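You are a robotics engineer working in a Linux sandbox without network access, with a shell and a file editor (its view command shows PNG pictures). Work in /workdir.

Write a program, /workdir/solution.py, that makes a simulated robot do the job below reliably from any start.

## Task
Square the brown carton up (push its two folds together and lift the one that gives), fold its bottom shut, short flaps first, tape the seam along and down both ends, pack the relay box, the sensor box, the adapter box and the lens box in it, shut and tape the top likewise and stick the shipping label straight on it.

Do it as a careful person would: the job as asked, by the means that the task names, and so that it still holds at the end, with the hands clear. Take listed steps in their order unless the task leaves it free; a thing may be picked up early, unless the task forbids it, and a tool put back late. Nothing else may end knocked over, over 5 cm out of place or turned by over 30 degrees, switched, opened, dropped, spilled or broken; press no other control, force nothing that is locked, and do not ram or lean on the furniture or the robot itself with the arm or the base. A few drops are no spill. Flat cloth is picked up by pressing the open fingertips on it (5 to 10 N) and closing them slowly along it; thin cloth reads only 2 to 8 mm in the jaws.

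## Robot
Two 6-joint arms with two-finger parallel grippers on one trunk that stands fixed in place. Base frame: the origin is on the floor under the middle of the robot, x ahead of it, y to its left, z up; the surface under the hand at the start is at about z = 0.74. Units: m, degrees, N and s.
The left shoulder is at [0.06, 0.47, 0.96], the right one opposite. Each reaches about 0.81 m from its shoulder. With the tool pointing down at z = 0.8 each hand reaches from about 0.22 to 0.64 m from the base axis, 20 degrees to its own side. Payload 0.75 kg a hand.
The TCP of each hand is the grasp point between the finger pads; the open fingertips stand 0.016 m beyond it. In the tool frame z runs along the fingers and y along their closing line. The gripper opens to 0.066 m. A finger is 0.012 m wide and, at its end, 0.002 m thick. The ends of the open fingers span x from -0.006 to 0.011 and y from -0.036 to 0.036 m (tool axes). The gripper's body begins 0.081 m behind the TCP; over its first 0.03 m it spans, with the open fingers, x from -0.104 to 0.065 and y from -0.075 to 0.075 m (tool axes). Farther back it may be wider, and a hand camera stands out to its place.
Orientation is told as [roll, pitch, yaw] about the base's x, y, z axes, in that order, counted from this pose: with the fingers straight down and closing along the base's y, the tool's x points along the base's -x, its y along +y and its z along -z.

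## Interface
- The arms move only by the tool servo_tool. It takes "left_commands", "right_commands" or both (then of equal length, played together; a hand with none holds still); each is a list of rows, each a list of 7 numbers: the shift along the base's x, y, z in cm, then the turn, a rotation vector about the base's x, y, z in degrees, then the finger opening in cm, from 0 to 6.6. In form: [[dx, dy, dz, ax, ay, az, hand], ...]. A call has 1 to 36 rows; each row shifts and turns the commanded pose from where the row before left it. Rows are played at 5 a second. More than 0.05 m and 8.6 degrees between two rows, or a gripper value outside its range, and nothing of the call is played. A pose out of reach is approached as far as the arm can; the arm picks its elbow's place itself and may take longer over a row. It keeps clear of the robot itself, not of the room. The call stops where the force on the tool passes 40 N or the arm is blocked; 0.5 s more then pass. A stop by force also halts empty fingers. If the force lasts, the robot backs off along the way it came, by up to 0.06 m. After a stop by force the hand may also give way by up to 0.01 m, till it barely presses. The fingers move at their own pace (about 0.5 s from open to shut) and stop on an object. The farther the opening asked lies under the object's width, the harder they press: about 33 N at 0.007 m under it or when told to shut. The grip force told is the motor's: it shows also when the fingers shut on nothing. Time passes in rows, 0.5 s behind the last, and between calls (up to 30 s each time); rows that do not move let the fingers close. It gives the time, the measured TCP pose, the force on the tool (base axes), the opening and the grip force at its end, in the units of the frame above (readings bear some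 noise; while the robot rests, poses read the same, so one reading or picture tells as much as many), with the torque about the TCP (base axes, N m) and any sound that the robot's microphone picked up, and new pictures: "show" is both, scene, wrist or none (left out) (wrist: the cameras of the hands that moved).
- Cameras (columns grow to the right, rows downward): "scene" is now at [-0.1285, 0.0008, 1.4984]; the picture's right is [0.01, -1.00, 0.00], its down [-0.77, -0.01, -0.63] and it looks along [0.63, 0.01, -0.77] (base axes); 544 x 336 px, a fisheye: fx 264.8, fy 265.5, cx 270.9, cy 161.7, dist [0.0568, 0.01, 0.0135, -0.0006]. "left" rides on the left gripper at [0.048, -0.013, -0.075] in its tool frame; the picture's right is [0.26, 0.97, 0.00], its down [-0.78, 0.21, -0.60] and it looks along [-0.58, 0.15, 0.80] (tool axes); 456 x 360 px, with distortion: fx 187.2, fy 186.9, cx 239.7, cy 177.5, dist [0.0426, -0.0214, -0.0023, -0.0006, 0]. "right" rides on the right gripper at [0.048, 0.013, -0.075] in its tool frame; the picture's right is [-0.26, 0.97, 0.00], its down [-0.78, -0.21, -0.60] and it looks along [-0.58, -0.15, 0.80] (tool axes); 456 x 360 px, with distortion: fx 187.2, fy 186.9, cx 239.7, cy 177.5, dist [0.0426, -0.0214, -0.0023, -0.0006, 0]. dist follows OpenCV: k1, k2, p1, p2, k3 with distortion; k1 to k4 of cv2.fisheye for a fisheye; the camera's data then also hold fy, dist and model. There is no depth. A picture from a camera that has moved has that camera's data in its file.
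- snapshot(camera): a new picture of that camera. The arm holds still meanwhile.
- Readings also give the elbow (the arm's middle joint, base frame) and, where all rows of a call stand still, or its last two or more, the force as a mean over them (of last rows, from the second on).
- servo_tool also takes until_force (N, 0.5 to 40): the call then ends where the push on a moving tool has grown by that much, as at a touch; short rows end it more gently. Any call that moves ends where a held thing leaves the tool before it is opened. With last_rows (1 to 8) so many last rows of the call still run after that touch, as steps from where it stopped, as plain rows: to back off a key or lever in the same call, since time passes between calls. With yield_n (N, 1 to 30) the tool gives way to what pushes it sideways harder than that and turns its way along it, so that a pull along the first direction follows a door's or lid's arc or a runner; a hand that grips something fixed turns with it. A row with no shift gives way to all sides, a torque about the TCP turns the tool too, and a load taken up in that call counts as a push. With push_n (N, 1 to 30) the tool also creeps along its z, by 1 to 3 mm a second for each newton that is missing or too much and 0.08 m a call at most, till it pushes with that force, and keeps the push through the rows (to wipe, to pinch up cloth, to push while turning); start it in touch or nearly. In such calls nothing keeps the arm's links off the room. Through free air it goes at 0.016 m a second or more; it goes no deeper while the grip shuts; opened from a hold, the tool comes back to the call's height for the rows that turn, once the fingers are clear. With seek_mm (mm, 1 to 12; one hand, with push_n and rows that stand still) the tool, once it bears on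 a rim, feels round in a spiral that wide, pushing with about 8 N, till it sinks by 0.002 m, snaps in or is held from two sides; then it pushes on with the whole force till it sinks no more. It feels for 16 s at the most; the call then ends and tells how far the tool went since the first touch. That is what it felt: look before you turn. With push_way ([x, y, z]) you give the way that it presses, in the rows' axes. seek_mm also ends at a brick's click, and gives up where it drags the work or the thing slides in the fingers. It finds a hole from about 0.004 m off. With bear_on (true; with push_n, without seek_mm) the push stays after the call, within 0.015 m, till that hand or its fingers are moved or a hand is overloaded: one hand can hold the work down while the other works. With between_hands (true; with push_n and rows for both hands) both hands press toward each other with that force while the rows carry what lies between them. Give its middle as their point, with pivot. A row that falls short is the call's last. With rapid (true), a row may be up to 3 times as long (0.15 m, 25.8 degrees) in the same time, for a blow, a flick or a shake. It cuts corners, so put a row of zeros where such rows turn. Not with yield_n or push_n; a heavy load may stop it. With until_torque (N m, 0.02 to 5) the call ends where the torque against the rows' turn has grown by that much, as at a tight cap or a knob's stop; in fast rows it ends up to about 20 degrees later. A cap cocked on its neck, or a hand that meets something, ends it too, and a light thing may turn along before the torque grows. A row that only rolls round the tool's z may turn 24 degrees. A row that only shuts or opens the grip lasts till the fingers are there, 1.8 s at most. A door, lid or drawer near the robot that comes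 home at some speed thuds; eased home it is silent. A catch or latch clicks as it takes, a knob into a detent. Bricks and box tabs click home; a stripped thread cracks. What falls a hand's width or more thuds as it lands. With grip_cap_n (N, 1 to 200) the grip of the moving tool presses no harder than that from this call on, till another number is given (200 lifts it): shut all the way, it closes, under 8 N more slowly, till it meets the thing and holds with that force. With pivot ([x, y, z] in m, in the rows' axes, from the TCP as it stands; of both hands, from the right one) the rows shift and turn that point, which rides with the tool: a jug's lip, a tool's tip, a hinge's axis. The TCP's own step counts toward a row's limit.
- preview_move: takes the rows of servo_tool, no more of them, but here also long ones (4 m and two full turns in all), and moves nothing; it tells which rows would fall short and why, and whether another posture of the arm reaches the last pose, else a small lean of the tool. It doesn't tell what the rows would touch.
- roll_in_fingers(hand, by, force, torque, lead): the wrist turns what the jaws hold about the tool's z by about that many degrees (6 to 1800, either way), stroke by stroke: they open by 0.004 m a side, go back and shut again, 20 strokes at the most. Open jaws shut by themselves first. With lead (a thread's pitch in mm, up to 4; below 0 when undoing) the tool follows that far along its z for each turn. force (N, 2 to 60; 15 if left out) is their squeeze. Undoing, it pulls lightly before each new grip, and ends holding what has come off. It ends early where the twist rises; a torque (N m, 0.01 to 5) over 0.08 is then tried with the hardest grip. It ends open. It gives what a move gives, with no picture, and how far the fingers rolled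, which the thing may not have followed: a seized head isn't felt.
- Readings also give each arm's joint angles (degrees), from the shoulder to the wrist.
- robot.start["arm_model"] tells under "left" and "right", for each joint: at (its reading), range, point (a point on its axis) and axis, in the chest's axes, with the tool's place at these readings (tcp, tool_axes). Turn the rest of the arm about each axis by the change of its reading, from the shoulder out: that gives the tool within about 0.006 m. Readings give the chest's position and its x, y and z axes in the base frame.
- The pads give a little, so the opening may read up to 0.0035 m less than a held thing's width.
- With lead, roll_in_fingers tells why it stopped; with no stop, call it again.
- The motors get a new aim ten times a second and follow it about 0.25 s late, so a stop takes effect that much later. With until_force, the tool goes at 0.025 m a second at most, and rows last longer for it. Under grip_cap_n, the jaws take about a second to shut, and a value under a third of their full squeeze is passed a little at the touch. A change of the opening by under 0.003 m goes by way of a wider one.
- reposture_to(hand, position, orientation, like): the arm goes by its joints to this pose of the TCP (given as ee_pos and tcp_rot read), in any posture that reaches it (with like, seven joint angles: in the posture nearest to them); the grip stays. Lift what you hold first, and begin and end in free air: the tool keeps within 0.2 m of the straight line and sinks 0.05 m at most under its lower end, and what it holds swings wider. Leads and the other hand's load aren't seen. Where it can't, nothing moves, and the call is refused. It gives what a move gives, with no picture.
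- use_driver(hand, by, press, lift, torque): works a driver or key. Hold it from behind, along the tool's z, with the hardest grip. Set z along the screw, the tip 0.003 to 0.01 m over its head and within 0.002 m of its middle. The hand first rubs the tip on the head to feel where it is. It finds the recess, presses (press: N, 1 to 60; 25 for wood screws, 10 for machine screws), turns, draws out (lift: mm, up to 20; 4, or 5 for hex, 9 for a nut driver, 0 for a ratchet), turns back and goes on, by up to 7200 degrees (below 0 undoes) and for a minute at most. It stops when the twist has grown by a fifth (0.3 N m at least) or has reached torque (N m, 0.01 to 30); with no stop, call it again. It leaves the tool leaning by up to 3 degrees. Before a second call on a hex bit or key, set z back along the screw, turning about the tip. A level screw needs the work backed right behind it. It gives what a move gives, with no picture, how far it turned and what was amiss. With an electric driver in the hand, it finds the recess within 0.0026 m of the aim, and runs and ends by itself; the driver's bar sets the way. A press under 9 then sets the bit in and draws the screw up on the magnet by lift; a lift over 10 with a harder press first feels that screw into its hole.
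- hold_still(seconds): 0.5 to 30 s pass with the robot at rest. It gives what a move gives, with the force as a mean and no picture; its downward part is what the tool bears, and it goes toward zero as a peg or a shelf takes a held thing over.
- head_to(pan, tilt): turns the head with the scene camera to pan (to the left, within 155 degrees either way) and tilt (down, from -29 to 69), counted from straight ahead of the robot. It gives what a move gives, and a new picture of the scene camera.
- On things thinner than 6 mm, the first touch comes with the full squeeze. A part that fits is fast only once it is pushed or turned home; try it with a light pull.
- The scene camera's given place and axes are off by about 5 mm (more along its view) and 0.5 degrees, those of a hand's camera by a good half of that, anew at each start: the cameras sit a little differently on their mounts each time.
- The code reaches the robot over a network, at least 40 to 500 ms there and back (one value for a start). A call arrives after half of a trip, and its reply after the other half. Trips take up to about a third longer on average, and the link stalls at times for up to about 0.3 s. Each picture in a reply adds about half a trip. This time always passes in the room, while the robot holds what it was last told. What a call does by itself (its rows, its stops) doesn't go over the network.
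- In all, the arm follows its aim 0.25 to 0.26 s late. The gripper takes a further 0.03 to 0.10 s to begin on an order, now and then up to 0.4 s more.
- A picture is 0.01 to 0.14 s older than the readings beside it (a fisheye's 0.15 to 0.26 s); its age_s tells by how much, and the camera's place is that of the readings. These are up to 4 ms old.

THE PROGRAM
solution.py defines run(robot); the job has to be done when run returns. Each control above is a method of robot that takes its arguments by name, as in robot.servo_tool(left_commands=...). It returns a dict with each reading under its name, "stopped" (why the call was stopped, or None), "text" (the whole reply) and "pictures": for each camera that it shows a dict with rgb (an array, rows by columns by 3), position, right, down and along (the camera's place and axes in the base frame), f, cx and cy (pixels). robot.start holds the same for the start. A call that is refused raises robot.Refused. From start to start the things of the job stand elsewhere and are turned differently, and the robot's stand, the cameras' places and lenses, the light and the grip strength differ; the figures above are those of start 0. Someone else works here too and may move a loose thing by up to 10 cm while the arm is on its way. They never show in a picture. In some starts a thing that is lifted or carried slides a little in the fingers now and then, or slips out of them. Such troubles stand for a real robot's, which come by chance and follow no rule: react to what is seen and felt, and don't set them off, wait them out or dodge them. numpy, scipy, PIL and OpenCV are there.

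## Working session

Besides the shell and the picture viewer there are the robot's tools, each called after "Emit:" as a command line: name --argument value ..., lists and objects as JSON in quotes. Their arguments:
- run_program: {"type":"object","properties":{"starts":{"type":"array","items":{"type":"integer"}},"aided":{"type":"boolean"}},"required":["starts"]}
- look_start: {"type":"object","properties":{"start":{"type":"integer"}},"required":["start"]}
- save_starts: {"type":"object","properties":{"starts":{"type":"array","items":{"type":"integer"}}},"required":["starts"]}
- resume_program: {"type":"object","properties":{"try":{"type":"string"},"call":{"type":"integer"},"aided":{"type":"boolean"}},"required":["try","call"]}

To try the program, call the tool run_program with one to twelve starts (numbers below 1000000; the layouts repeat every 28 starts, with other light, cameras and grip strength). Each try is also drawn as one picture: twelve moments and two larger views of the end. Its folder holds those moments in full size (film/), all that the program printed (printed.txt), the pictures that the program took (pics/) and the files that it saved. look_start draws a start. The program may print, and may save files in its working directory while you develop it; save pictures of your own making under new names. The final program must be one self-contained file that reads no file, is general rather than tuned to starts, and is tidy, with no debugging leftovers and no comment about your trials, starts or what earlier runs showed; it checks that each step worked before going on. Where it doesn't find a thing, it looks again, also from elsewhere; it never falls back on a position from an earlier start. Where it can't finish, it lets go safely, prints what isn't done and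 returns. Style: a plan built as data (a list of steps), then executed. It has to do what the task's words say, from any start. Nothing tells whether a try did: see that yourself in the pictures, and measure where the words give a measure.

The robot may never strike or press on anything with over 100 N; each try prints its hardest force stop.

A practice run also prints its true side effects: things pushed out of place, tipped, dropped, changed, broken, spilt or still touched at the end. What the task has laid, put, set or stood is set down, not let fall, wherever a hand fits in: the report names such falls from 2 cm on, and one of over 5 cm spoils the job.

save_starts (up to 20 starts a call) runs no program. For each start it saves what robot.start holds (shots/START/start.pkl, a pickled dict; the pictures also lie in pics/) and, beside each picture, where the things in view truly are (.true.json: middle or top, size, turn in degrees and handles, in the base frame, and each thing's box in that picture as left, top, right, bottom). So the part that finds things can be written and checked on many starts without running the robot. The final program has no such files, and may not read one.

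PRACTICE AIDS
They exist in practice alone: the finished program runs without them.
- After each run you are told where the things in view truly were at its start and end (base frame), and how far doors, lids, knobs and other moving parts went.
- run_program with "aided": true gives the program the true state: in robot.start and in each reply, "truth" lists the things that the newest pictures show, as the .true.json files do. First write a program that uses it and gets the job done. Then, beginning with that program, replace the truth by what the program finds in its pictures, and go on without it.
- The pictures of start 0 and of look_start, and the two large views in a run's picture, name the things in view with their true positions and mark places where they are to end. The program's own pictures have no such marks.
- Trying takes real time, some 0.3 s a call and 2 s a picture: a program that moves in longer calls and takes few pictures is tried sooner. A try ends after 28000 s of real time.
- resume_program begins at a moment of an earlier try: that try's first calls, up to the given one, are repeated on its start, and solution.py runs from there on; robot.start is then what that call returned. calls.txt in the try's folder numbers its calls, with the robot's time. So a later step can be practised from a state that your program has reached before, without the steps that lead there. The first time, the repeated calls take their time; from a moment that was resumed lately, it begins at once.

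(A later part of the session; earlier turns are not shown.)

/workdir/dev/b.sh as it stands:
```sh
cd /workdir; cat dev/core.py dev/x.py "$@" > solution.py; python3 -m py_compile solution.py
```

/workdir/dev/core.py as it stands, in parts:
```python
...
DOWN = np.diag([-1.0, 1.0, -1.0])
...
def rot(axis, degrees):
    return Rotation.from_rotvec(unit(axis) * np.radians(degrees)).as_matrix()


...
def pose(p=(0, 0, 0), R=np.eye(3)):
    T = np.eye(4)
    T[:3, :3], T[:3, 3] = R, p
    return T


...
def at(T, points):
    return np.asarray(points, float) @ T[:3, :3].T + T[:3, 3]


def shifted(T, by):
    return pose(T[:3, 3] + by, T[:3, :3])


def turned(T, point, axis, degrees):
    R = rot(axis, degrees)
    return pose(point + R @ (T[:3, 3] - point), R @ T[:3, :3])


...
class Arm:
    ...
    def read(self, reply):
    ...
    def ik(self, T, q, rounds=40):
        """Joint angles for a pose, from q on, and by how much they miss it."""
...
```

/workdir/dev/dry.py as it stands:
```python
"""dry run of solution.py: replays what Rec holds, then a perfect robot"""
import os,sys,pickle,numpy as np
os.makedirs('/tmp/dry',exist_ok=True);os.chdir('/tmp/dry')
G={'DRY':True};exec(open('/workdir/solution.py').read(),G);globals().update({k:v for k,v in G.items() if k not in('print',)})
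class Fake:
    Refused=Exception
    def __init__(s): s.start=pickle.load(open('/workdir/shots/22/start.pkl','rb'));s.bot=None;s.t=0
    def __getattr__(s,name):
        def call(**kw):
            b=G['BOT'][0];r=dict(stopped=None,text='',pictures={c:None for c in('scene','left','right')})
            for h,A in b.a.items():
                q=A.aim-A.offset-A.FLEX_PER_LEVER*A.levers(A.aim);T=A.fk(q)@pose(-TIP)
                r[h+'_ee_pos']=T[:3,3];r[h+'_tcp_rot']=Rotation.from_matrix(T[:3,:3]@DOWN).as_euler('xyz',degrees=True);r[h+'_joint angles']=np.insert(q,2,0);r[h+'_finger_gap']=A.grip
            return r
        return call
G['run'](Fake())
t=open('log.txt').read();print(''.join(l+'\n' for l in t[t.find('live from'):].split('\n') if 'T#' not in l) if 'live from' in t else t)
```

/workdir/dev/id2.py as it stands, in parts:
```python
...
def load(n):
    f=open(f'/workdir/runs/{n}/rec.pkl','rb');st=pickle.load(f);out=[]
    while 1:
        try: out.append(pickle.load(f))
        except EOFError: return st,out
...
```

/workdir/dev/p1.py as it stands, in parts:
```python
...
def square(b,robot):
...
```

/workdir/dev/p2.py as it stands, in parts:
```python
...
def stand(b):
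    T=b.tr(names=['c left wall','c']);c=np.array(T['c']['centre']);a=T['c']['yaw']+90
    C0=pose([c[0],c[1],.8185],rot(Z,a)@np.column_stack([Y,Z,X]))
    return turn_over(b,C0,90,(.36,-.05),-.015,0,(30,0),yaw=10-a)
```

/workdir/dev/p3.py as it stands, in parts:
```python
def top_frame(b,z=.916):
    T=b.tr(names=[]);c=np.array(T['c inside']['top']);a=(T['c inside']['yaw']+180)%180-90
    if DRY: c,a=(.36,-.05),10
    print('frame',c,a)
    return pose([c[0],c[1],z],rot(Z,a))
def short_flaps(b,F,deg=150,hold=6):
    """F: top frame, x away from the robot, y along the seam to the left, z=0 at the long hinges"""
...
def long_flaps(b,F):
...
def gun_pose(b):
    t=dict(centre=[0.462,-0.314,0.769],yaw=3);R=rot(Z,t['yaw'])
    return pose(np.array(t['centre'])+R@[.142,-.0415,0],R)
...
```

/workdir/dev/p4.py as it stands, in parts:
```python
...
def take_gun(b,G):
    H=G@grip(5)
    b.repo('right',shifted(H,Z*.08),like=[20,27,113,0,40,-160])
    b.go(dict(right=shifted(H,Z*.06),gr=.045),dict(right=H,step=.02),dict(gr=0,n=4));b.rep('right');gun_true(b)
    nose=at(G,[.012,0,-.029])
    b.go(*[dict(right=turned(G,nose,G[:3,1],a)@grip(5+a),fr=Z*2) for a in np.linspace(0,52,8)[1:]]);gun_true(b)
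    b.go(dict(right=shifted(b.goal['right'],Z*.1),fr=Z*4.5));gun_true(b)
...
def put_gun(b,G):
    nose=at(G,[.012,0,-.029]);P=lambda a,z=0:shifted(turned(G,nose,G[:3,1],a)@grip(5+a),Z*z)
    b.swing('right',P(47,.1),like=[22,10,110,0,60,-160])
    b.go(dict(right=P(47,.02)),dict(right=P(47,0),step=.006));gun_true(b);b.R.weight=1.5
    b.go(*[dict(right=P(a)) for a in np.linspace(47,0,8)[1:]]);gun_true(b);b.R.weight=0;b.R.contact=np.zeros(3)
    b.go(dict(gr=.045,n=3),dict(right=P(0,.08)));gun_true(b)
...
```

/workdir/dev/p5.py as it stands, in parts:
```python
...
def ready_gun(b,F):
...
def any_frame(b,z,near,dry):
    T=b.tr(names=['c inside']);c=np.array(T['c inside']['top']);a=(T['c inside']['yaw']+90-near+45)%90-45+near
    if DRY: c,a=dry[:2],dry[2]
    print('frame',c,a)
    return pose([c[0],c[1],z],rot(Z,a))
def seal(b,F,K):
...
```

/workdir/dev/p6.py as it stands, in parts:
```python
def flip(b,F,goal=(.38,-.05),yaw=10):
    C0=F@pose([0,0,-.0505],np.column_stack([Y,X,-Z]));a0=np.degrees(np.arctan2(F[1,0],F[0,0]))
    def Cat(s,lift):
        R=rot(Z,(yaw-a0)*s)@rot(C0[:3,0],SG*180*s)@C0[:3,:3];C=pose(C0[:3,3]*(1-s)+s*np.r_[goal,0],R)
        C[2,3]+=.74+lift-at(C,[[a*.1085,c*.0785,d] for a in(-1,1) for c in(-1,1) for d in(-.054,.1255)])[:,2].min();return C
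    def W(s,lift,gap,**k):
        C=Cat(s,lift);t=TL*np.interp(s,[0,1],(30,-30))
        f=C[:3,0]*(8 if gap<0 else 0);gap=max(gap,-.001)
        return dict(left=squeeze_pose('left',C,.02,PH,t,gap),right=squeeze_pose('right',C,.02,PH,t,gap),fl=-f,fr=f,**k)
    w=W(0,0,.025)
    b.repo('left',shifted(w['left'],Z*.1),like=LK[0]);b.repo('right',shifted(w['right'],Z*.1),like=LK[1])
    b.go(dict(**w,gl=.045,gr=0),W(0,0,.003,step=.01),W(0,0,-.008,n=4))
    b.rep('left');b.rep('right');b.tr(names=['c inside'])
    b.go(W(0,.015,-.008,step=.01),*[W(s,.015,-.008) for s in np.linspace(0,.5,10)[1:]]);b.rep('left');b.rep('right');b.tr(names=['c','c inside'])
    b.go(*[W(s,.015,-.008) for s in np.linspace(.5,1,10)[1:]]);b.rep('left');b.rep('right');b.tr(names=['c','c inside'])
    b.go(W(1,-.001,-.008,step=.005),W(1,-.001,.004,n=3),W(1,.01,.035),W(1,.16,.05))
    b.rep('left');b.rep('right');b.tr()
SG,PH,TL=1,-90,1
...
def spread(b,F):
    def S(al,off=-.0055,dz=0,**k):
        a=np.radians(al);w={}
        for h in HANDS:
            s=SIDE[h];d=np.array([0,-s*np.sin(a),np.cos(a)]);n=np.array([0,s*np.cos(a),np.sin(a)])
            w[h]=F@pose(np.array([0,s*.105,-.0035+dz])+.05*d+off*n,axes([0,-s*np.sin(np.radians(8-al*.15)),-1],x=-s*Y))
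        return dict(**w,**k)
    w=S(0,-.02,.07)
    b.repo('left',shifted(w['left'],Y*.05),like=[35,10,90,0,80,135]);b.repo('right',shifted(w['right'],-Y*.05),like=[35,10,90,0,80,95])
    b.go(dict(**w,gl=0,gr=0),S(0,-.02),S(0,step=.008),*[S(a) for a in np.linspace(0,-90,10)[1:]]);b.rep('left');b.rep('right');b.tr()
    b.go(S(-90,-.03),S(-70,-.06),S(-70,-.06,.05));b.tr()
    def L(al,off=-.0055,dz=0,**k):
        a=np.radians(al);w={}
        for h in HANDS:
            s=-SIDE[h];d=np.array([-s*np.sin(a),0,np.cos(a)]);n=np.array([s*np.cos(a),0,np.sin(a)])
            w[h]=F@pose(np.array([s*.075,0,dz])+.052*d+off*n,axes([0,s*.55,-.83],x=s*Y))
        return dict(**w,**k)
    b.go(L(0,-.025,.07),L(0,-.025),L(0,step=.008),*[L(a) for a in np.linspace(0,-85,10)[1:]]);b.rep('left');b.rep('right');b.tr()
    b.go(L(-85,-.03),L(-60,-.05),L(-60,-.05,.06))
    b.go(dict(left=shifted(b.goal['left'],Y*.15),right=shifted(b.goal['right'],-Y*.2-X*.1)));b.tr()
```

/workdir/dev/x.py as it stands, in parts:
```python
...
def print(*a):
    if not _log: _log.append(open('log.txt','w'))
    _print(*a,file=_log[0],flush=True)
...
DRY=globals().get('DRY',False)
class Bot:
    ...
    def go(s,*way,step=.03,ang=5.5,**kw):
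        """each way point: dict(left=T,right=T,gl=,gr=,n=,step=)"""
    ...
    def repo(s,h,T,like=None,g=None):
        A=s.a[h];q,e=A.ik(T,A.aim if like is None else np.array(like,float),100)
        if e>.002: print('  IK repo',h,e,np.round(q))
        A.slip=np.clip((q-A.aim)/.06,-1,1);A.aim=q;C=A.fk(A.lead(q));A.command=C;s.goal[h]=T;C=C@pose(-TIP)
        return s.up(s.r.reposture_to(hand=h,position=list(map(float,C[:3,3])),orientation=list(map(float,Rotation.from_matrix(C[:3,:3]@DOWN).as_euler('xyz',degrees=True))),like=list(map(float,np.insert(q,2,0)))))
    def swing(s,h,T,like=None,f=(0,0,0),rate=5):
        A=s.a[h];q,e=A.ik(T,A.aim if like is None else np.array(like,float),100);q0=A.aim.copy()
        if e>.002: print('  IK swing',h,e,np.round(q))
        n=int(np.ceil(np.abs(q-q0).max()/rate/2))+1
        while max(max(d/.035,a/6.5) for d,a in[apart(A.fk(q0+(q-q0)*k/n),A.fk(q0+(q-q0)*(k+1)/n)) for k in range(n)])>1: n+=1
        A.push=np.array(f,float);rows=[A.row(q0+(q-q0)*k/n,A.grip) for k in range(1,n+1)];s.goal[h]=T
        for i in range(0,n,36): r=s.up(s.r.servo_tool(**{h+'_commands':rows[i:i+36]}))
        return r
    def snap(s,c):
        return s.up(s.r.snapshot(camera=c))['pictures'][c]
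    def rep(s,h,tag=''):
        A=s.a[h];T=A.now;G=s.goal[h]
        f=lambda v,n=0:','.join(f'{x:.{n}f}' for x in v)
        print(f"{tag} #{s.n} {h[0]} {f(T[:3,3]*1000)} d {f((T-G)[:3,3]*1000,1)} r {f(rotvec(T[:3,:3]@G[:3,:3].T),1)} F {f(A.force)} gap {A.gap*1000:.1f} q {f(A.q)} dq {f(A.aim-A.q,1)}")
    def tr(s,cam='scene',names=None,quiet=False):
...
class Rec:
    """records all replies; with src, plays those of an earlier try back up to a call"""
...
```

View /workdir/view/a.png

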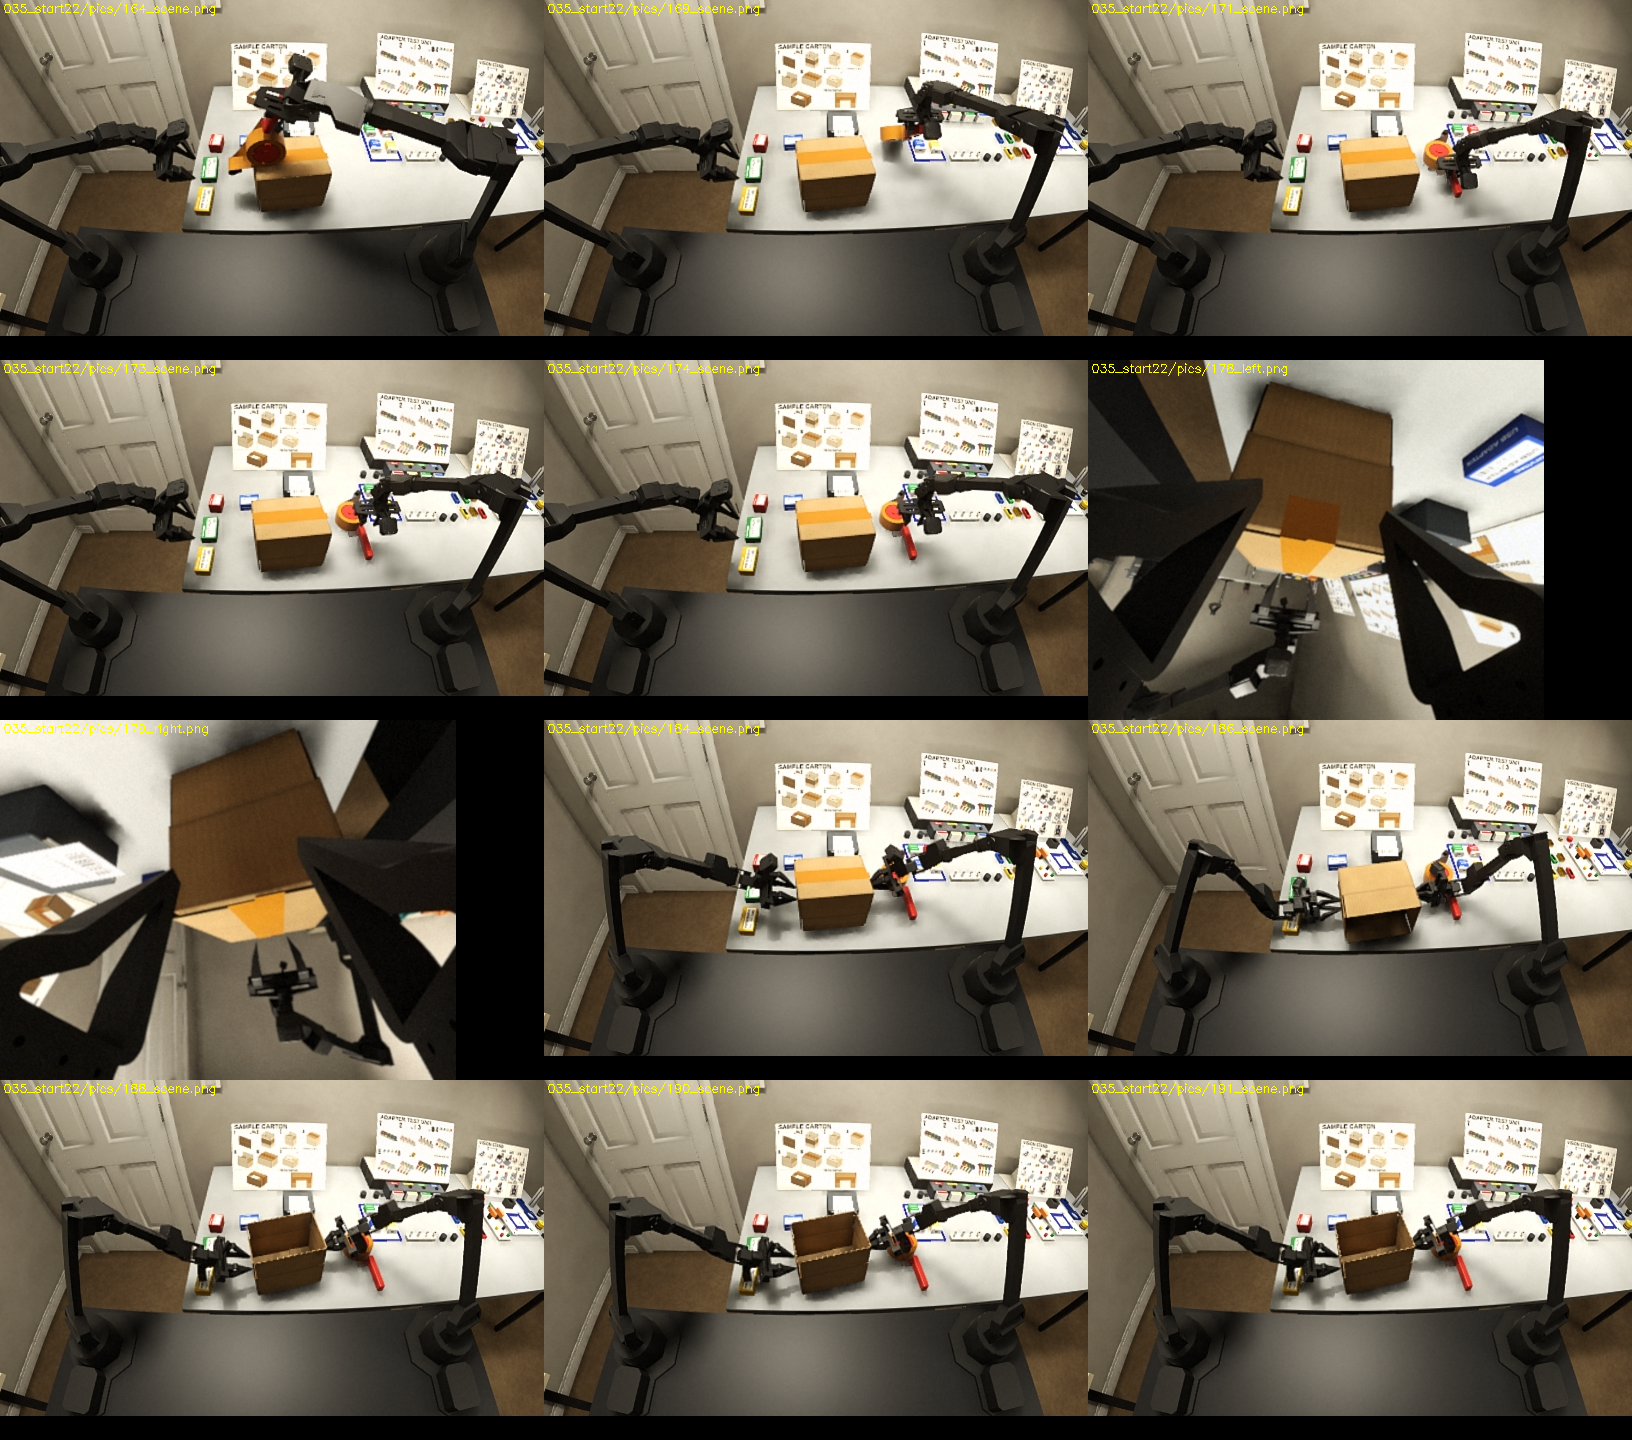

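```bash
cd /workdir
python3 - <<'E'
import json,glob,numpy as np
A={}
for i in range(28):
    for t in json.load(open(f'shots/{i}/pics/000_scene.true.json'))['things']:
        if 'box' in t['name'] or 'label' in t['name'] or 'gun' in t['name'] or t['name']=='brown carton': A.setdefault(t['name'],[]).append([i,*t['centre'][:2],t['yaw']])
for n,v in A.items():
    print(n,' '.join(f'{i}:{x:.2f},{y:.2f},{a:.0f}' for i,x,y,a in v if i<17 or i in(17,27)))
E
python3 - <<'E'
s=open('/workdir/dev/p6.py').read()
s=s.replace("(30,-30)","(42,-42)").replace("C,.02,PH","C,.028,PH").replace("goal=(.38,-.05)","goal=(.38,-.01)")
s=s.replace("b.go(W(0,.015,-.008,step=.01),*[W(s,.015,-.008) for s in np.linspace(0,.5","b.go(W(0,.03,-.008,step=.015),*[W(s,.03+.1*s,-.008) for s in np.linspace(0,.5")
s=s.replace("W(s,.015,-.008) for s in np.linspace(.5,1,10)","W(s,.03+.1*(1-s),-.008) for s in np.linspace(.5,1,10)")
s=s.replace("b.go(W(1,-.001,-.008,step=.005)","b.go(W(1,.008,-.008,step=.015),W(1,-.001,-.008,step=.005)")
a=s.index("    def S(al");e=s.index("    def L(al")
s=s[:a]+s[e:]
s=s.replace("    b.go(L(0,-.025,.07),L(0,-.025)","    w=L(0,-.025,.08)\n    b.repo('left',shifted(w['left'],Y*.1),like=[35,10,90,0,80,135]);b.repo('right',shifted(w['right'],-Y*.1),like=[35,10,90,0,80,95])\n    b.go(L(0,-.025,.08,gl=0,gr=0),L(0,-.025)")
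s=s.replace("linspace(0,-85,10)","linspace(0,-75,9)").replace("L(-85,-.03),L(-60,-.05),L(-60,-.05,.06)","L(-50),L(-25,-.015),L(-20,-.03),L(-20,-.03,.07)")
s+='''
def up_frame(b,dry=(.38,-.01,10)):
    T=b.tr(names=['c']);c=None
    if DRY: return pose([*dry[:2],.848],rot(Z,dry[2]))
    for p,q in(('c','c back wall'),('c left wall','c right wall'),('c left top flap','c right top flap')):
        if p in T and q in T: c=(np.array(T[p]['centre'])+T[q]['centre'])/2;break
    a=(T['c']['yaw']+180)%180-90
    if c is None: c=np.array(T['c']['centre'])+rot(Z,a)@X*.07675*np.sign(.38-T['c']['centre'][0])
    print('frame',c,a)
    return pose([c[0],c[1],.848],rot(Z,a))
SIZE={'relay':(.1,.056,.03),'sensor':(.095,.05,.032),'adapter':(.075,.054,.034),'lens':(.06,.048,.045)}
SLOT={'relay':(-1,-.04),'sensor':(1,-.044),'adapter':(1,.052),'lens':(-1,.054)}
def box_pose(b,n):
    t=b.tr(names=[n])[n+' box'];return pose([*t['centre'][:2],.74],rot(Z,t['yaw']))
def pack(b,n):
    l,w,h=SIZE[n];A=b.L;row,y=SLOT[n]
    def G(pitch,off=0): return pose([off,0,h-.014],rot(Y,pitch)@DOWN)
    def best(B,pitches,off=0):
        for p in pitches:
            o=[]
            for f in(0,180):
                T=B@pose(R=rot(Z,f))@G(p,off);d=np.linalg.norm(at(T,[0,0,-.216])-[.06,.47,.96]);o.append((d,f))
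            if min(o)[0]<.59: break
        return B@pose(R=rot(Z,min(o)[1])),p,min(o)[0]
    def posture(T):
        return min((A.ik(T,np.array([30,20,90,0,70,r],float),100) for r in(-120,0,120)),key=lambda r:(r[1]>.001,abs(r[0][5])))[0]
    def pick(T):
        b.swing('left',shifted(T,Z*.17),like=posture(T))
        b.go(dict(left=shifted(T,Z*.04),gl=.066),dict(left=T,step=.015),dict(gl=w-.012,n=4));b.rep('left','pick')
    B=box_pose(b,n);off=.008*(y>0)
    B2,p,d=best(B,[10],off)
    if d>.59:
        B2,p,d=best(B,[20,30,40,50,55]);print('stage',p,d)
        pick(B2@G(p));S=pose([.45,.23,.74],rot(Z,150))
        b.go(dict(left=shifted(B2@G(p),Z*.08)),dict(left=shifted(S@G(p),Z*.08)),dict(left=shifted(S@G(p),Z*.01)),dict(left=S@G(p),step=.005),dict(gl=.066,n=3),dict(left=shifted(S@G(p),Z*.12)))
        B2,p,d=best(S if DRY else box_pose(b,n),[10],off)
    F=up_frame(b);g=G(10,off)
    pick(B2@g);b.go(dict(left=shifted(B2@g,Z*.2)))
    P=F@turned(pose([row*(.01+w/2),y,-.101],rot(Z,-90*np.sign(y))),np.array([row*.01,0,-.101]),Y,-row*TILT)@g
    b.swing('left',shifted(P,Z*.2-F[:3,0]*row*.008),like=posture(P));b.snap('left')
    b.go(dict(left=shifted(P,Z*.03-F[:3,0]*row*.002)),dict(left=shifted(P,Z*.001),step=.008));b.rep('left','set');b.tr(names=[n,'c']);b.snap('left')
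    b.go(dict(gl=w+.006,n=3),dict(left=shifted(P,Z*.03-F[:3,0]*row*.002),step=.015),dict(left=shifted(P,Z*.2-F[:3,0]*row*.008)));b.tr(names=['box','c']);b.snap('left')
TILT=13
'''
open('/workdir/dev/p6.py','w').write(s)
E
cat > dev/m.py <<'E'
def run(robot):
    robot=Rec(robot,'035_start22',143)
    b=Bot(robot)
    square(b,robot)
    C=stand(b)
    F=top_frame(b)
    short_flaps(b,F)
    long_flaps(b,F)
    G=gun_pose(b)
    take_gun(b,G)
    F=top_frame(b)
    K=ready_gun(b,F)
    seal(b,F,K)
    put_gun(b,G)
    F=top_frame(b)
    b.go(dict(right=shifted(b.goal['right'],Z*.12)))
    flip(b,F)
    spread(b,up_frame(b))
    for n in SIZE: pack(b,n)
E
sed -i 's/if DRY: c,a=(.36,-.05),10/if DRY and not b.r._old and b.n>150: c,a=(.36,-.05),10/' dev/p3.py; sed -i 's/    if DRY: c,a=dry\[:2\],dry\[2\]/    if DRY and not b.r._old: c,a=dry[:2],dry[2]/' dev/p5.py
sh dev/b.sh dev/p[1-6].py dev/m.py; python3 dev/dry.py 2>&1 | cut -c1-150 | tail -32
```

```text
brown carton 0:0.38,0.03,-77 1:0.42,0.01,-88 4:0.34,0.02,-81 5:0.40,0.02,-109 6:0.41,0.03,-103 9:0.38,0.02,-77 10:0.42,0.03,-72 12:0.39,-0.10,-55 13:0.39,-0.01,-106 14:0.42,0.02,-87 15:0.42,0.02,-77 27:0.41,0.03,-90
relay box 0:0.46,0.22,30 1:0.46,0.21,2 2:0.49,0.20,2 3:0.49,0.21,8 4:0.48,0.18,3 5:0.47,0.20,-1 6:0.46,0.19,6 7:0.47,0.20,10 8:0.48,0.23,7 9:0.49,0.22,8 10:0.47,0.23,-9 11:0.49,0.22,7 12:0.46,0.14,-4 13:0.49,0.22,-7 14:0.49,0.22,-5 15:0.50,0.20,-1 16:0.47,0.23,0 17:0.47,0.22,3 27:0.47,0.22,3
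sensor box 0:0.34,0.20,4 1:0.34,0.19,-12 2:0.34,0.23,10 3:0.33,0.21,31 4:0.36,0.23,0 5:0.35,0.23,15 6:0.33,0.20,-26 7:0.33,0.21,-11 8:0.31,0.20,7 9:0.31,0.20,8 10:0.34,0.19,4 11:0.33,0.22,-4 12:0.31,0.08,-1 13:0.35,0.23,8 14:0.32,0.22,1 15:0.33,0.19,2 16:0.31,0.23,22 17:0.34,0.22,-2 27:0.34,0.22,-2
adapter box 0:0.64,0.06,-84 1:0.65,0.12,-81 2:0.61,0.07,-99 3:0.62,0.13,-72 4:0.61,0.09,-72 5:0.63,0.11,-60 6:0.65,0.12,-85 7:0.62,0.08,-74 8:0.63,0.08,-107 9:0.56,0.12,-63 10:0.61,0.07,-65 11:0.64,0.08,-81 12:0.64,-0.07,-63 13:0.62,0.09,-114 14:0.65,0.10,-93 15:0.64,0.10,-98 16:0.61,0.10,-100 17:0.60,0.08,-86 27:0.60,0.08,-86
lens box 0:0.59,0.23,-28 1:0.61,0.21,-7 2:0.64,0.18,2 3:0.60,0.22,1 4:0.64,0.21,10 5:0.62,0.21,23 6:0.57,0.22,6 7:0.60,0.23,-23 8:0.65,0.18,-7 9:0.65,0.20,20 10:0.59,0.17,24 11:0.61,0.16,3 12:0.57,0.13,20 13:0.63,0.21,-10 14:0.62,0.19,-25 15:0.63,0.20,-2 16:0.63,0.21,11 17:0.59,0.21,-5 27:0.59,0.21,-5
shipping label 0:0.62,-0.14,-77 1:0.63,-0.11,-80 2:0.65,-0.13,-72 3:0.63,-0.11,-79 4:0.66,-0.12,-70 5:0.67,-0.11,-105 6:0.61,-0.10,-76 7:0.63,-0.06,-93 8:0.61,-0.07,-85 9:0.62,-0.11,-69 10:0.68,-0.14,-89 11:0.60,-0.10,-107 12:0.65,-0.20,-83 13:0.62,-0.07,-104 14:0.64,-0.06,-68 15:0.62,-0.07,-73 16:0.65,-0.14,-93 17:0.64,-0.12,-90 27:0.64,-0.12,-90
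red tape gun 0:0.43,-0.31,6 1:0.42,-0.31,4 2:0.42,-0.30,3 3:0.48,-0.30,9 4:0.45,-0.30,9 5:0.46,-0.29,2 6:0.47,-0.29,1 7:0.53,-0.29,13 8:0.45,-0.31,7 9:0.50,-0.29,4 10:0.44,-0.29,1 11:0.53,-0.29,5 12:0.50,-0.39,4 13:0.47,-0.29,3 14:0.47,-0.31,4 15:0.53,-0.29,8 16:0.46,-0.31,5 17:0.46,-0.31,5 27:0.46,-0.31,5
label feeder 7:0.65,-0.06,-93 8:0.64,-0.06,-85 11:0.63,-0.10,-107 17:0.66,-0.12,-90
 #149 r 372,-143,898 d -0.0,-0.0,-0.0 r -0.0,0.0,0.0 F -1,-2,-9 gap 0.0 q 18,36,116,99,85,-63 dq 0.0,0.0,-0.0,0.0,0.0,0.0
 #151 l 361,100,848 d 0.0,0.0,0.0 r 0.0,0.0,0.0 F 4,-2,-2 gap 45.0 q 38,19,122,91,30,58 dq 0.0,0.0,-0.0,-0.0,0.0,0.0
 #151 r 399,-120,848 d -0.0,-0.0,-0.0 r -0.0,0.0,0.0 F -1,-2,-9 gap 0.0 q 27,28,105,65,52,62 dq 0.0,0.0,-0.0,0.0,-0.0,0.0
 #153 l 352,150,978 d -0.0,0.0,0.0 r 0.0,-0.0,0.0 F 4,-2,-2 gap 45.0 q 31,-3,121,58,41,93 dq 0.0,0.0,-0.0,-0.0,0.0,0.0
 #153 r 408,-170,978 d -0.0,-0.0,-0.0 r -0.0,0.0,0.0 F -1,-2,-9 gap 0.0 q 20,13,100,53,67,79 dq 0.0,0.0,-0.0,0.0,0.0,0.0
 #158 l 258,-31,867 d -0.0,0.0,-0.0 r 0.0,0.0,0.0 F 4,-2,-2 gap 0.0 q 65,23,101,20,25,149 dq 0.0,0.0,-0.0,-0.0,0.0,0.0
 #158 r 502,11,867 d 0.0,-0.0,-0.0 r -0.0,-0.0,-0.0 F -1,-2,-9 gap 0.0 q 38,59,34,31,72,112 dq 0.0,0.0,-0.0,0.0,0.0,0.0
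pick #167 l 470,220,756 d -0.0,0.0,-0.0 r -0.0,0.0,-0.0 F 4,-2,-2 gap 44.0 q 34,36,96,-9,41,-136 dq 0.0,0.0,-0.0,-0.0,0.0,0.0
  IK swing left 0.018575010800622765 [ 54.  53.  23.  16. 100. 159.]
  IK left call 172 way 0 0.0086 [ 54.  53.  27.  16.  95. 158.]
set #172 l 354,-55,770 d -0.0,0.0,0.0 r 0.0,-0.0,0.0 F 4,-2,-2 gap 44.0 q 55,61,43,17,72,152 dq 0.0,0.0,-0.0,-0.0,0.0,0.0
  IK left call 175 way 2 0.0088 [ 54.  54.  26.  16.  96. 158.]
pick #182 l 335,220,758 d -0.0,0.0,-0.0 r -0.0,0.0,-0.0 F 4,-2,-2 gap 38.0 q 47,22,122,-15,29,-123 dq 0.0,0.0,-0.0,0.0,0.0,0.0
  IK swing left 0.00465772781239927 [ 59.  61.   6.  -8.  99. 155.]
  IK left call 187 way 0 0.0617 [ 59.  69.   3.  -8. 103. 155.]
set #187 l 369,30,897 d -48.9,78.4,125.8 r 24.2,15.1,0.2 F 4,-2,-2 gap 38.0 q 58,69,3,-9,122,151 dq 0.0,0.0,-0.0,-0.0,0.0,0.0
  IK left call 190 way 1 0.1701 [ 58.  69.   3.  -9. 121. 151.]
stage 50 0.5821634398223975
pick #195 l 605,80,760 d -0.0,0.0,-0.0 r -0.0,-0.0,0.0 F 4,-2,-2 gap 42.0 q 23,69,44,56,56,88 dq 0.0,0.0,-0.0,-0.0,0.0,0.0
  IK left call 196 way 1 0.0426 [ 32.  15. 134. 174.  19.  -4.]
  IK swing left 0.014225407464729318 [  32.   13.   96.   -0.   61. -174.]
  IK left call 200 way 0 0.0141 [  32.   15.   98.   -0.   57. -174.]
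pick #200 l 443,234,760 d 0.1,0.1,-0.0 r -0.6,0.3,3.7 F 4,-2,-2 gap 42.0 q 32,30,106,-1,34,-174 dq 0.0,0.0,-0.0,-0.0,0.0,0.0
  IK left call 201 way 0 0.0134 [  32.   27.  106.   -1.   38. -174.]
set #204 l 404,39,774 d -0.0,0.0,-0.0 r -0.0,0.0,-0.0 F 4,-2,-2 gap 42.0 q 58,56,52,-16,76,-17 dq 0.0,0.0,-0.0,-0.0,0.0,0.0
pick #213 l 587,211,771 d -0.0,0.0,-0.0 r -0.0,-0.0,0.0 F 4,-2,-2 gap 36.0 q 28,52,60,-5,58,-155 dq 0.0,0.0,-0.0,-0.0,0.0,0.0
  IK swing left 0.021798077379148816 [ 53.  51.  23.   8. 117. -25.]
  IK left call 217 way 0 0.0116 [ 54.  54.  23.   8. 117. -25.]
set #217 l 336,28,902 d -9.7,-2.9,118.7 r 1.9,3.0,4.0 F 4,-2,-2 gap 36.0 q 54,69,3,12,125,-18 dq 0.0,0.0,-0.0,-0.0,0.0,0.0
  IK left call 220 way 1 0.1056 [ 54.  69.   3.  11. 125. -19.]
```

```bash
cd /workdir; python3 - <<'E'
s=open('/workdir/dev/p6.py').read()
s=s.replace("goal=(.38,-.01),yaw=10","goal=(.36,-.02),yaw=6").replace("dry=(.38,-.01,10)","dry=(.36,-.02,6)")
s=s[:s.index("def pack")]+'''SH=np.array([.06,.47,.96])
def stretch(T): return np.linalg.norm(at(T,[0,0,-.216])-SH)
def within(T,lim=.59):
    ax=np.cross(Z,SH-T[:3,3])
    for a in range(0,60,2):
        U=turned(T,T[:3,3],ax,a)
        if stretch(U)<lim: break
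    return U
def posture(A,T):
    return min((A.ik(T,np.array([30,20,90,0,70,r],float),100) for r in(-120,0,120)),key=lambda r:(r[1]>.001 or abs(r[0][5])>168,abs(r[0][5]-A.aim[5])))
def pick(b,T,w):
    U=within(shifted(T,Z*.2));b.swing('left',U,like=posture(b.L,U)[0])
    b.go(dict(left=within(shifted(T,Z*.045),.603),gl=.066),dict(left=T,step=.015),dict(gl=w-.012,n=4));b.rep('left','pick')
    b.go(dict(left=within(shifted(T,Z*.05),.603)),dict(left=U))
def stage(b,n,S):
    l,w,h=SIZE[n];B=box_pose(b,n);o=[]
    for f in(0,180):
        for p in(0,10,20,30,40,48):
            for r in(-16,-8,0,8,16):
                for m in(-14,-7,0,7,14):
                    T=B@pose([0,0,h-.016],rot(Z,f+m)@rot(X,r)@rot(Y,-p)@DOWN);o.append((max(stretch(T),.585)*3000+p*.2+abs(r)+abs(m),f,p,r,m,T))
    _,f,p,r,m,T=min(o,key=lambda v:v[0]);print('stage',n,f,p,r,m,stretch(T))
    pick(b,T,w);P=pose([*S,.74+h-.016],rot(Z,0)@rot(Y,-p)@DOWN)
    U=shifted(P,Z*.15);b.swing('left',U,like=posture(b.L,U)[0])
    b.go(dict(left=shifted(P,Z*.015)),dict(left=P,step=.005),dict(gl=.066,n=3),dict(left=U));b.tr(names=[n])
    if DRY: STAGED[n]=pose([*S,.74])
STAGED={}
def pack(b,n):
    l,w,h=SIZE[n];A=b.L;row,y=SLOT[n]
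    g=pose([.006*(y>0),0,h-.014],rot(Y,9)@DOWN)
    B=STAGED[n] if n in STAGED else box_pose(b,n)
    F=up_frame(b)
    P=F@turned(pose([row*(.01+w/2),y,-.101],rot(Z,-90*np.sign(y))),np.array([row*.01,0,-.101]),Y,-row*TILT)@g
    qP=posture(A,P)[0]
    def cost(T):
        q,e=posture(A,T);return (e>.001 or abs(q[5])>168 or stretch(T)>.595,abs(q[5]-qP[5]))
    pick(b,min((B@pose(R=rot(Z,f))@g for f in(0,180)),key=cost),w)
    U=within(shifted(P,Z*.19-F[:3,0]*row*.012));M=within(shifted(P,Z*.1-F[:3,0]*row*.008),.6);N=shifted(P,Z*.035-F[:3,0]*row*.002)
    b.swing('left',U,like=qP);b.snap('left')
    b.go(dict(left=M),dict(left=N),dict(left=shifted(P,Z*.001),step=.008));b.rep('left','set');b.tr(names=[n,'c']);b.snap('left')
    b.go(dict(gl=w+.006,n=3),dict(left=N,step=.015),dict(left=M),dict(left=U));b.tr(names=['box','c']);b.snap('left')
TILT=13
'''
open('/workdir/dev/p6.py','w').write(s)
s=open('/workdir/dev/m.py').read()
s=s.replace("    for n in SIZE: pack(b,n)\n","    pack(b,'relay');pack(b,'sensor');stage(b,'lens',(.34,.215));stage(b,'adapter',(.47,.215));pack(b,'adapter');pack(b,'lens')\n")
open('/workdir/dev/m.py','w').write(s)
E
sh dev/b.sh dev/p[1-6].py dev/m.py; python3 dev/dry.py 2>&1 | cut -c1-150 | tail -22
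```

```text
 #149 r 358,-148,898 d -0.0,-0.0,-0.0 r -0.0,0.0,0.0 F -1,-2,-9 gap 0.0 q 18,35,122,101,85,-67 dq 0.0,0.0,-0.0,0.0,0.0,0.0
 #151 l 348,91,848 d 0.0,0.0,0.0 r 0.0,0.0,0.0 F 4,-2,-2 gap 45.0 q 39,20,121,88,32,58 dq 0.0,0.0,-0.0,-0.0,0.0,0.0
 #151 r 372,-131,848 d -0.0,-0.0,-0.0 r -0.0,0.0,0.0 F -1,-2,-9 gap 0.0 q 28,23,115,71,47,58 dq 0.0,0.0,-0.0,0.0,-0.0,0.0
 #153 l 343,142,978 d -0.0,0.0,0.0 r 0.0,-0.0,0.0 F 4,-2,-2 gap 45.0 q 32,-2,120,58,44,91 dq 0.0,0.0,-0.0,-0.0,0.0,0.0
 #153 r 377,-182,978 d -0.0,-0.0,-0.0 r -0.0,0.0,0.0 F -1,-2,-9 gap 0.0 q 21,6,111,54,62,79 dq 0.0,0.0,-0.0,0.0,-0.0,0.0
 #158 l 237,-33,867 d -0.0,0.0,-0.0 r 0.0,0.0,0.0 F 4,-2,-2 gap 0.0 q 67,22,102,23,25,144 dq 0.0,0.0,-0.0,-0.0,0.0,0.0
 #158 r 483,-7,867 d 0.0,-0.0,-0.0 r -0.0,-0.0,0.0 F -1,-2,-9 gap 0.0 q 38,48,56,32,61,110 dq 0.0,0.0,-0.0,0.0,0.0,0.0
pick #166 l 470,220,756 d -0.0,-0.0,-0.0 r -0.0,-0.0,0.0 F 4,-2,-2 gap 44.0 q 29,46,76,5,66,30 dq 0.0,0.0,-0.0,-0.0,0.0,0.0
set #170 l 331,-63,770 d -0.0,0.0,0.0 r 0.0,-0.0,0.0 F 4,-2,-2 gap 44.0 q 57,62,42,16,74,150 dq 0.0,0.0,-0.0,-0.0,0.0,0.0
pick #179 l 335,220,758 d -0.0,0.0,-0.0 r -0.0,-0.0,0.0 F 4,-2,-2 gap 38.0 q 39,29,109,7,50,32 dq 0.0,0.0,-0.0,-0.0,0.0,0.0
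set #183 l 395,-61,771 d -0.0,0.0,-0.0 r 0.0,0.0,-0.0 F 4,-2,-2 gap 38.0 q 60,59,48,-9,60,159 dq 0.0,0.0,-0.0,-0.0,0.0,0.0
stage lens 0 10 0 0 0.5603773695993188
pick #191 l 595,210,769 d -0.0,-0.0,-0.0 r -0.0,-0.0,0.0 F 4,-2,-2 gap 36.0 q 27,55,55,-4,61,24 dq 0.0,0.0,-0.0,-0.0,0.0,0.0
stage adapter 0 48 0 0 0.5840281905309664
  IK left call 198 way 1 0.0031 [ 23.  69.  41.  53.  56. -88.]
pick #198 l 606,80,761 d 0.8,-0.3,2.9 r -0.1,-0.2,0.0 F 4,-2,-2 gap 42.0 q 23,69,41,53,56,-88 dq 0.0,0.0,-0.0,-0.0,0.0,0.0
pick #205 l 476,215,760 d -0.0,-0.0,-0.0 r -0.0,0.0,0.0 F 4,-2,-2 gap 42.0 q 29,47,73,5,68,27 dq 0.0,0.0,-0.0,-0.0,0.0,0.0
set #209 l 387,29,774 d -0.0,0.0,-0.0 r 0.0,0.0,-0.0 F 4,-2,-2 gap 42.0 q 60,54,56,-16,73,-18 dq 0.0,0.0,-0.0,-0.0,0.0,0.0
pick #217 l 346,215,771 d -0.0,0.0,-0.0 r -0.0,-0.0,0.0 F 4,-2,-2 gap 36.0 q 38,29,106,7,53,34 dq 0.0,0.0,-0.0,-0.0,0.0,0.0
set #221 l 329,25,784 d -0.0,0.0,0.0 r 0.0,0.0,-0.0 F 4,-2,-2 gap 36.0 q 56,57,48,7,89,-30 dq 0.0,0.0,-0.0,-0.0,0.0,0.0
```

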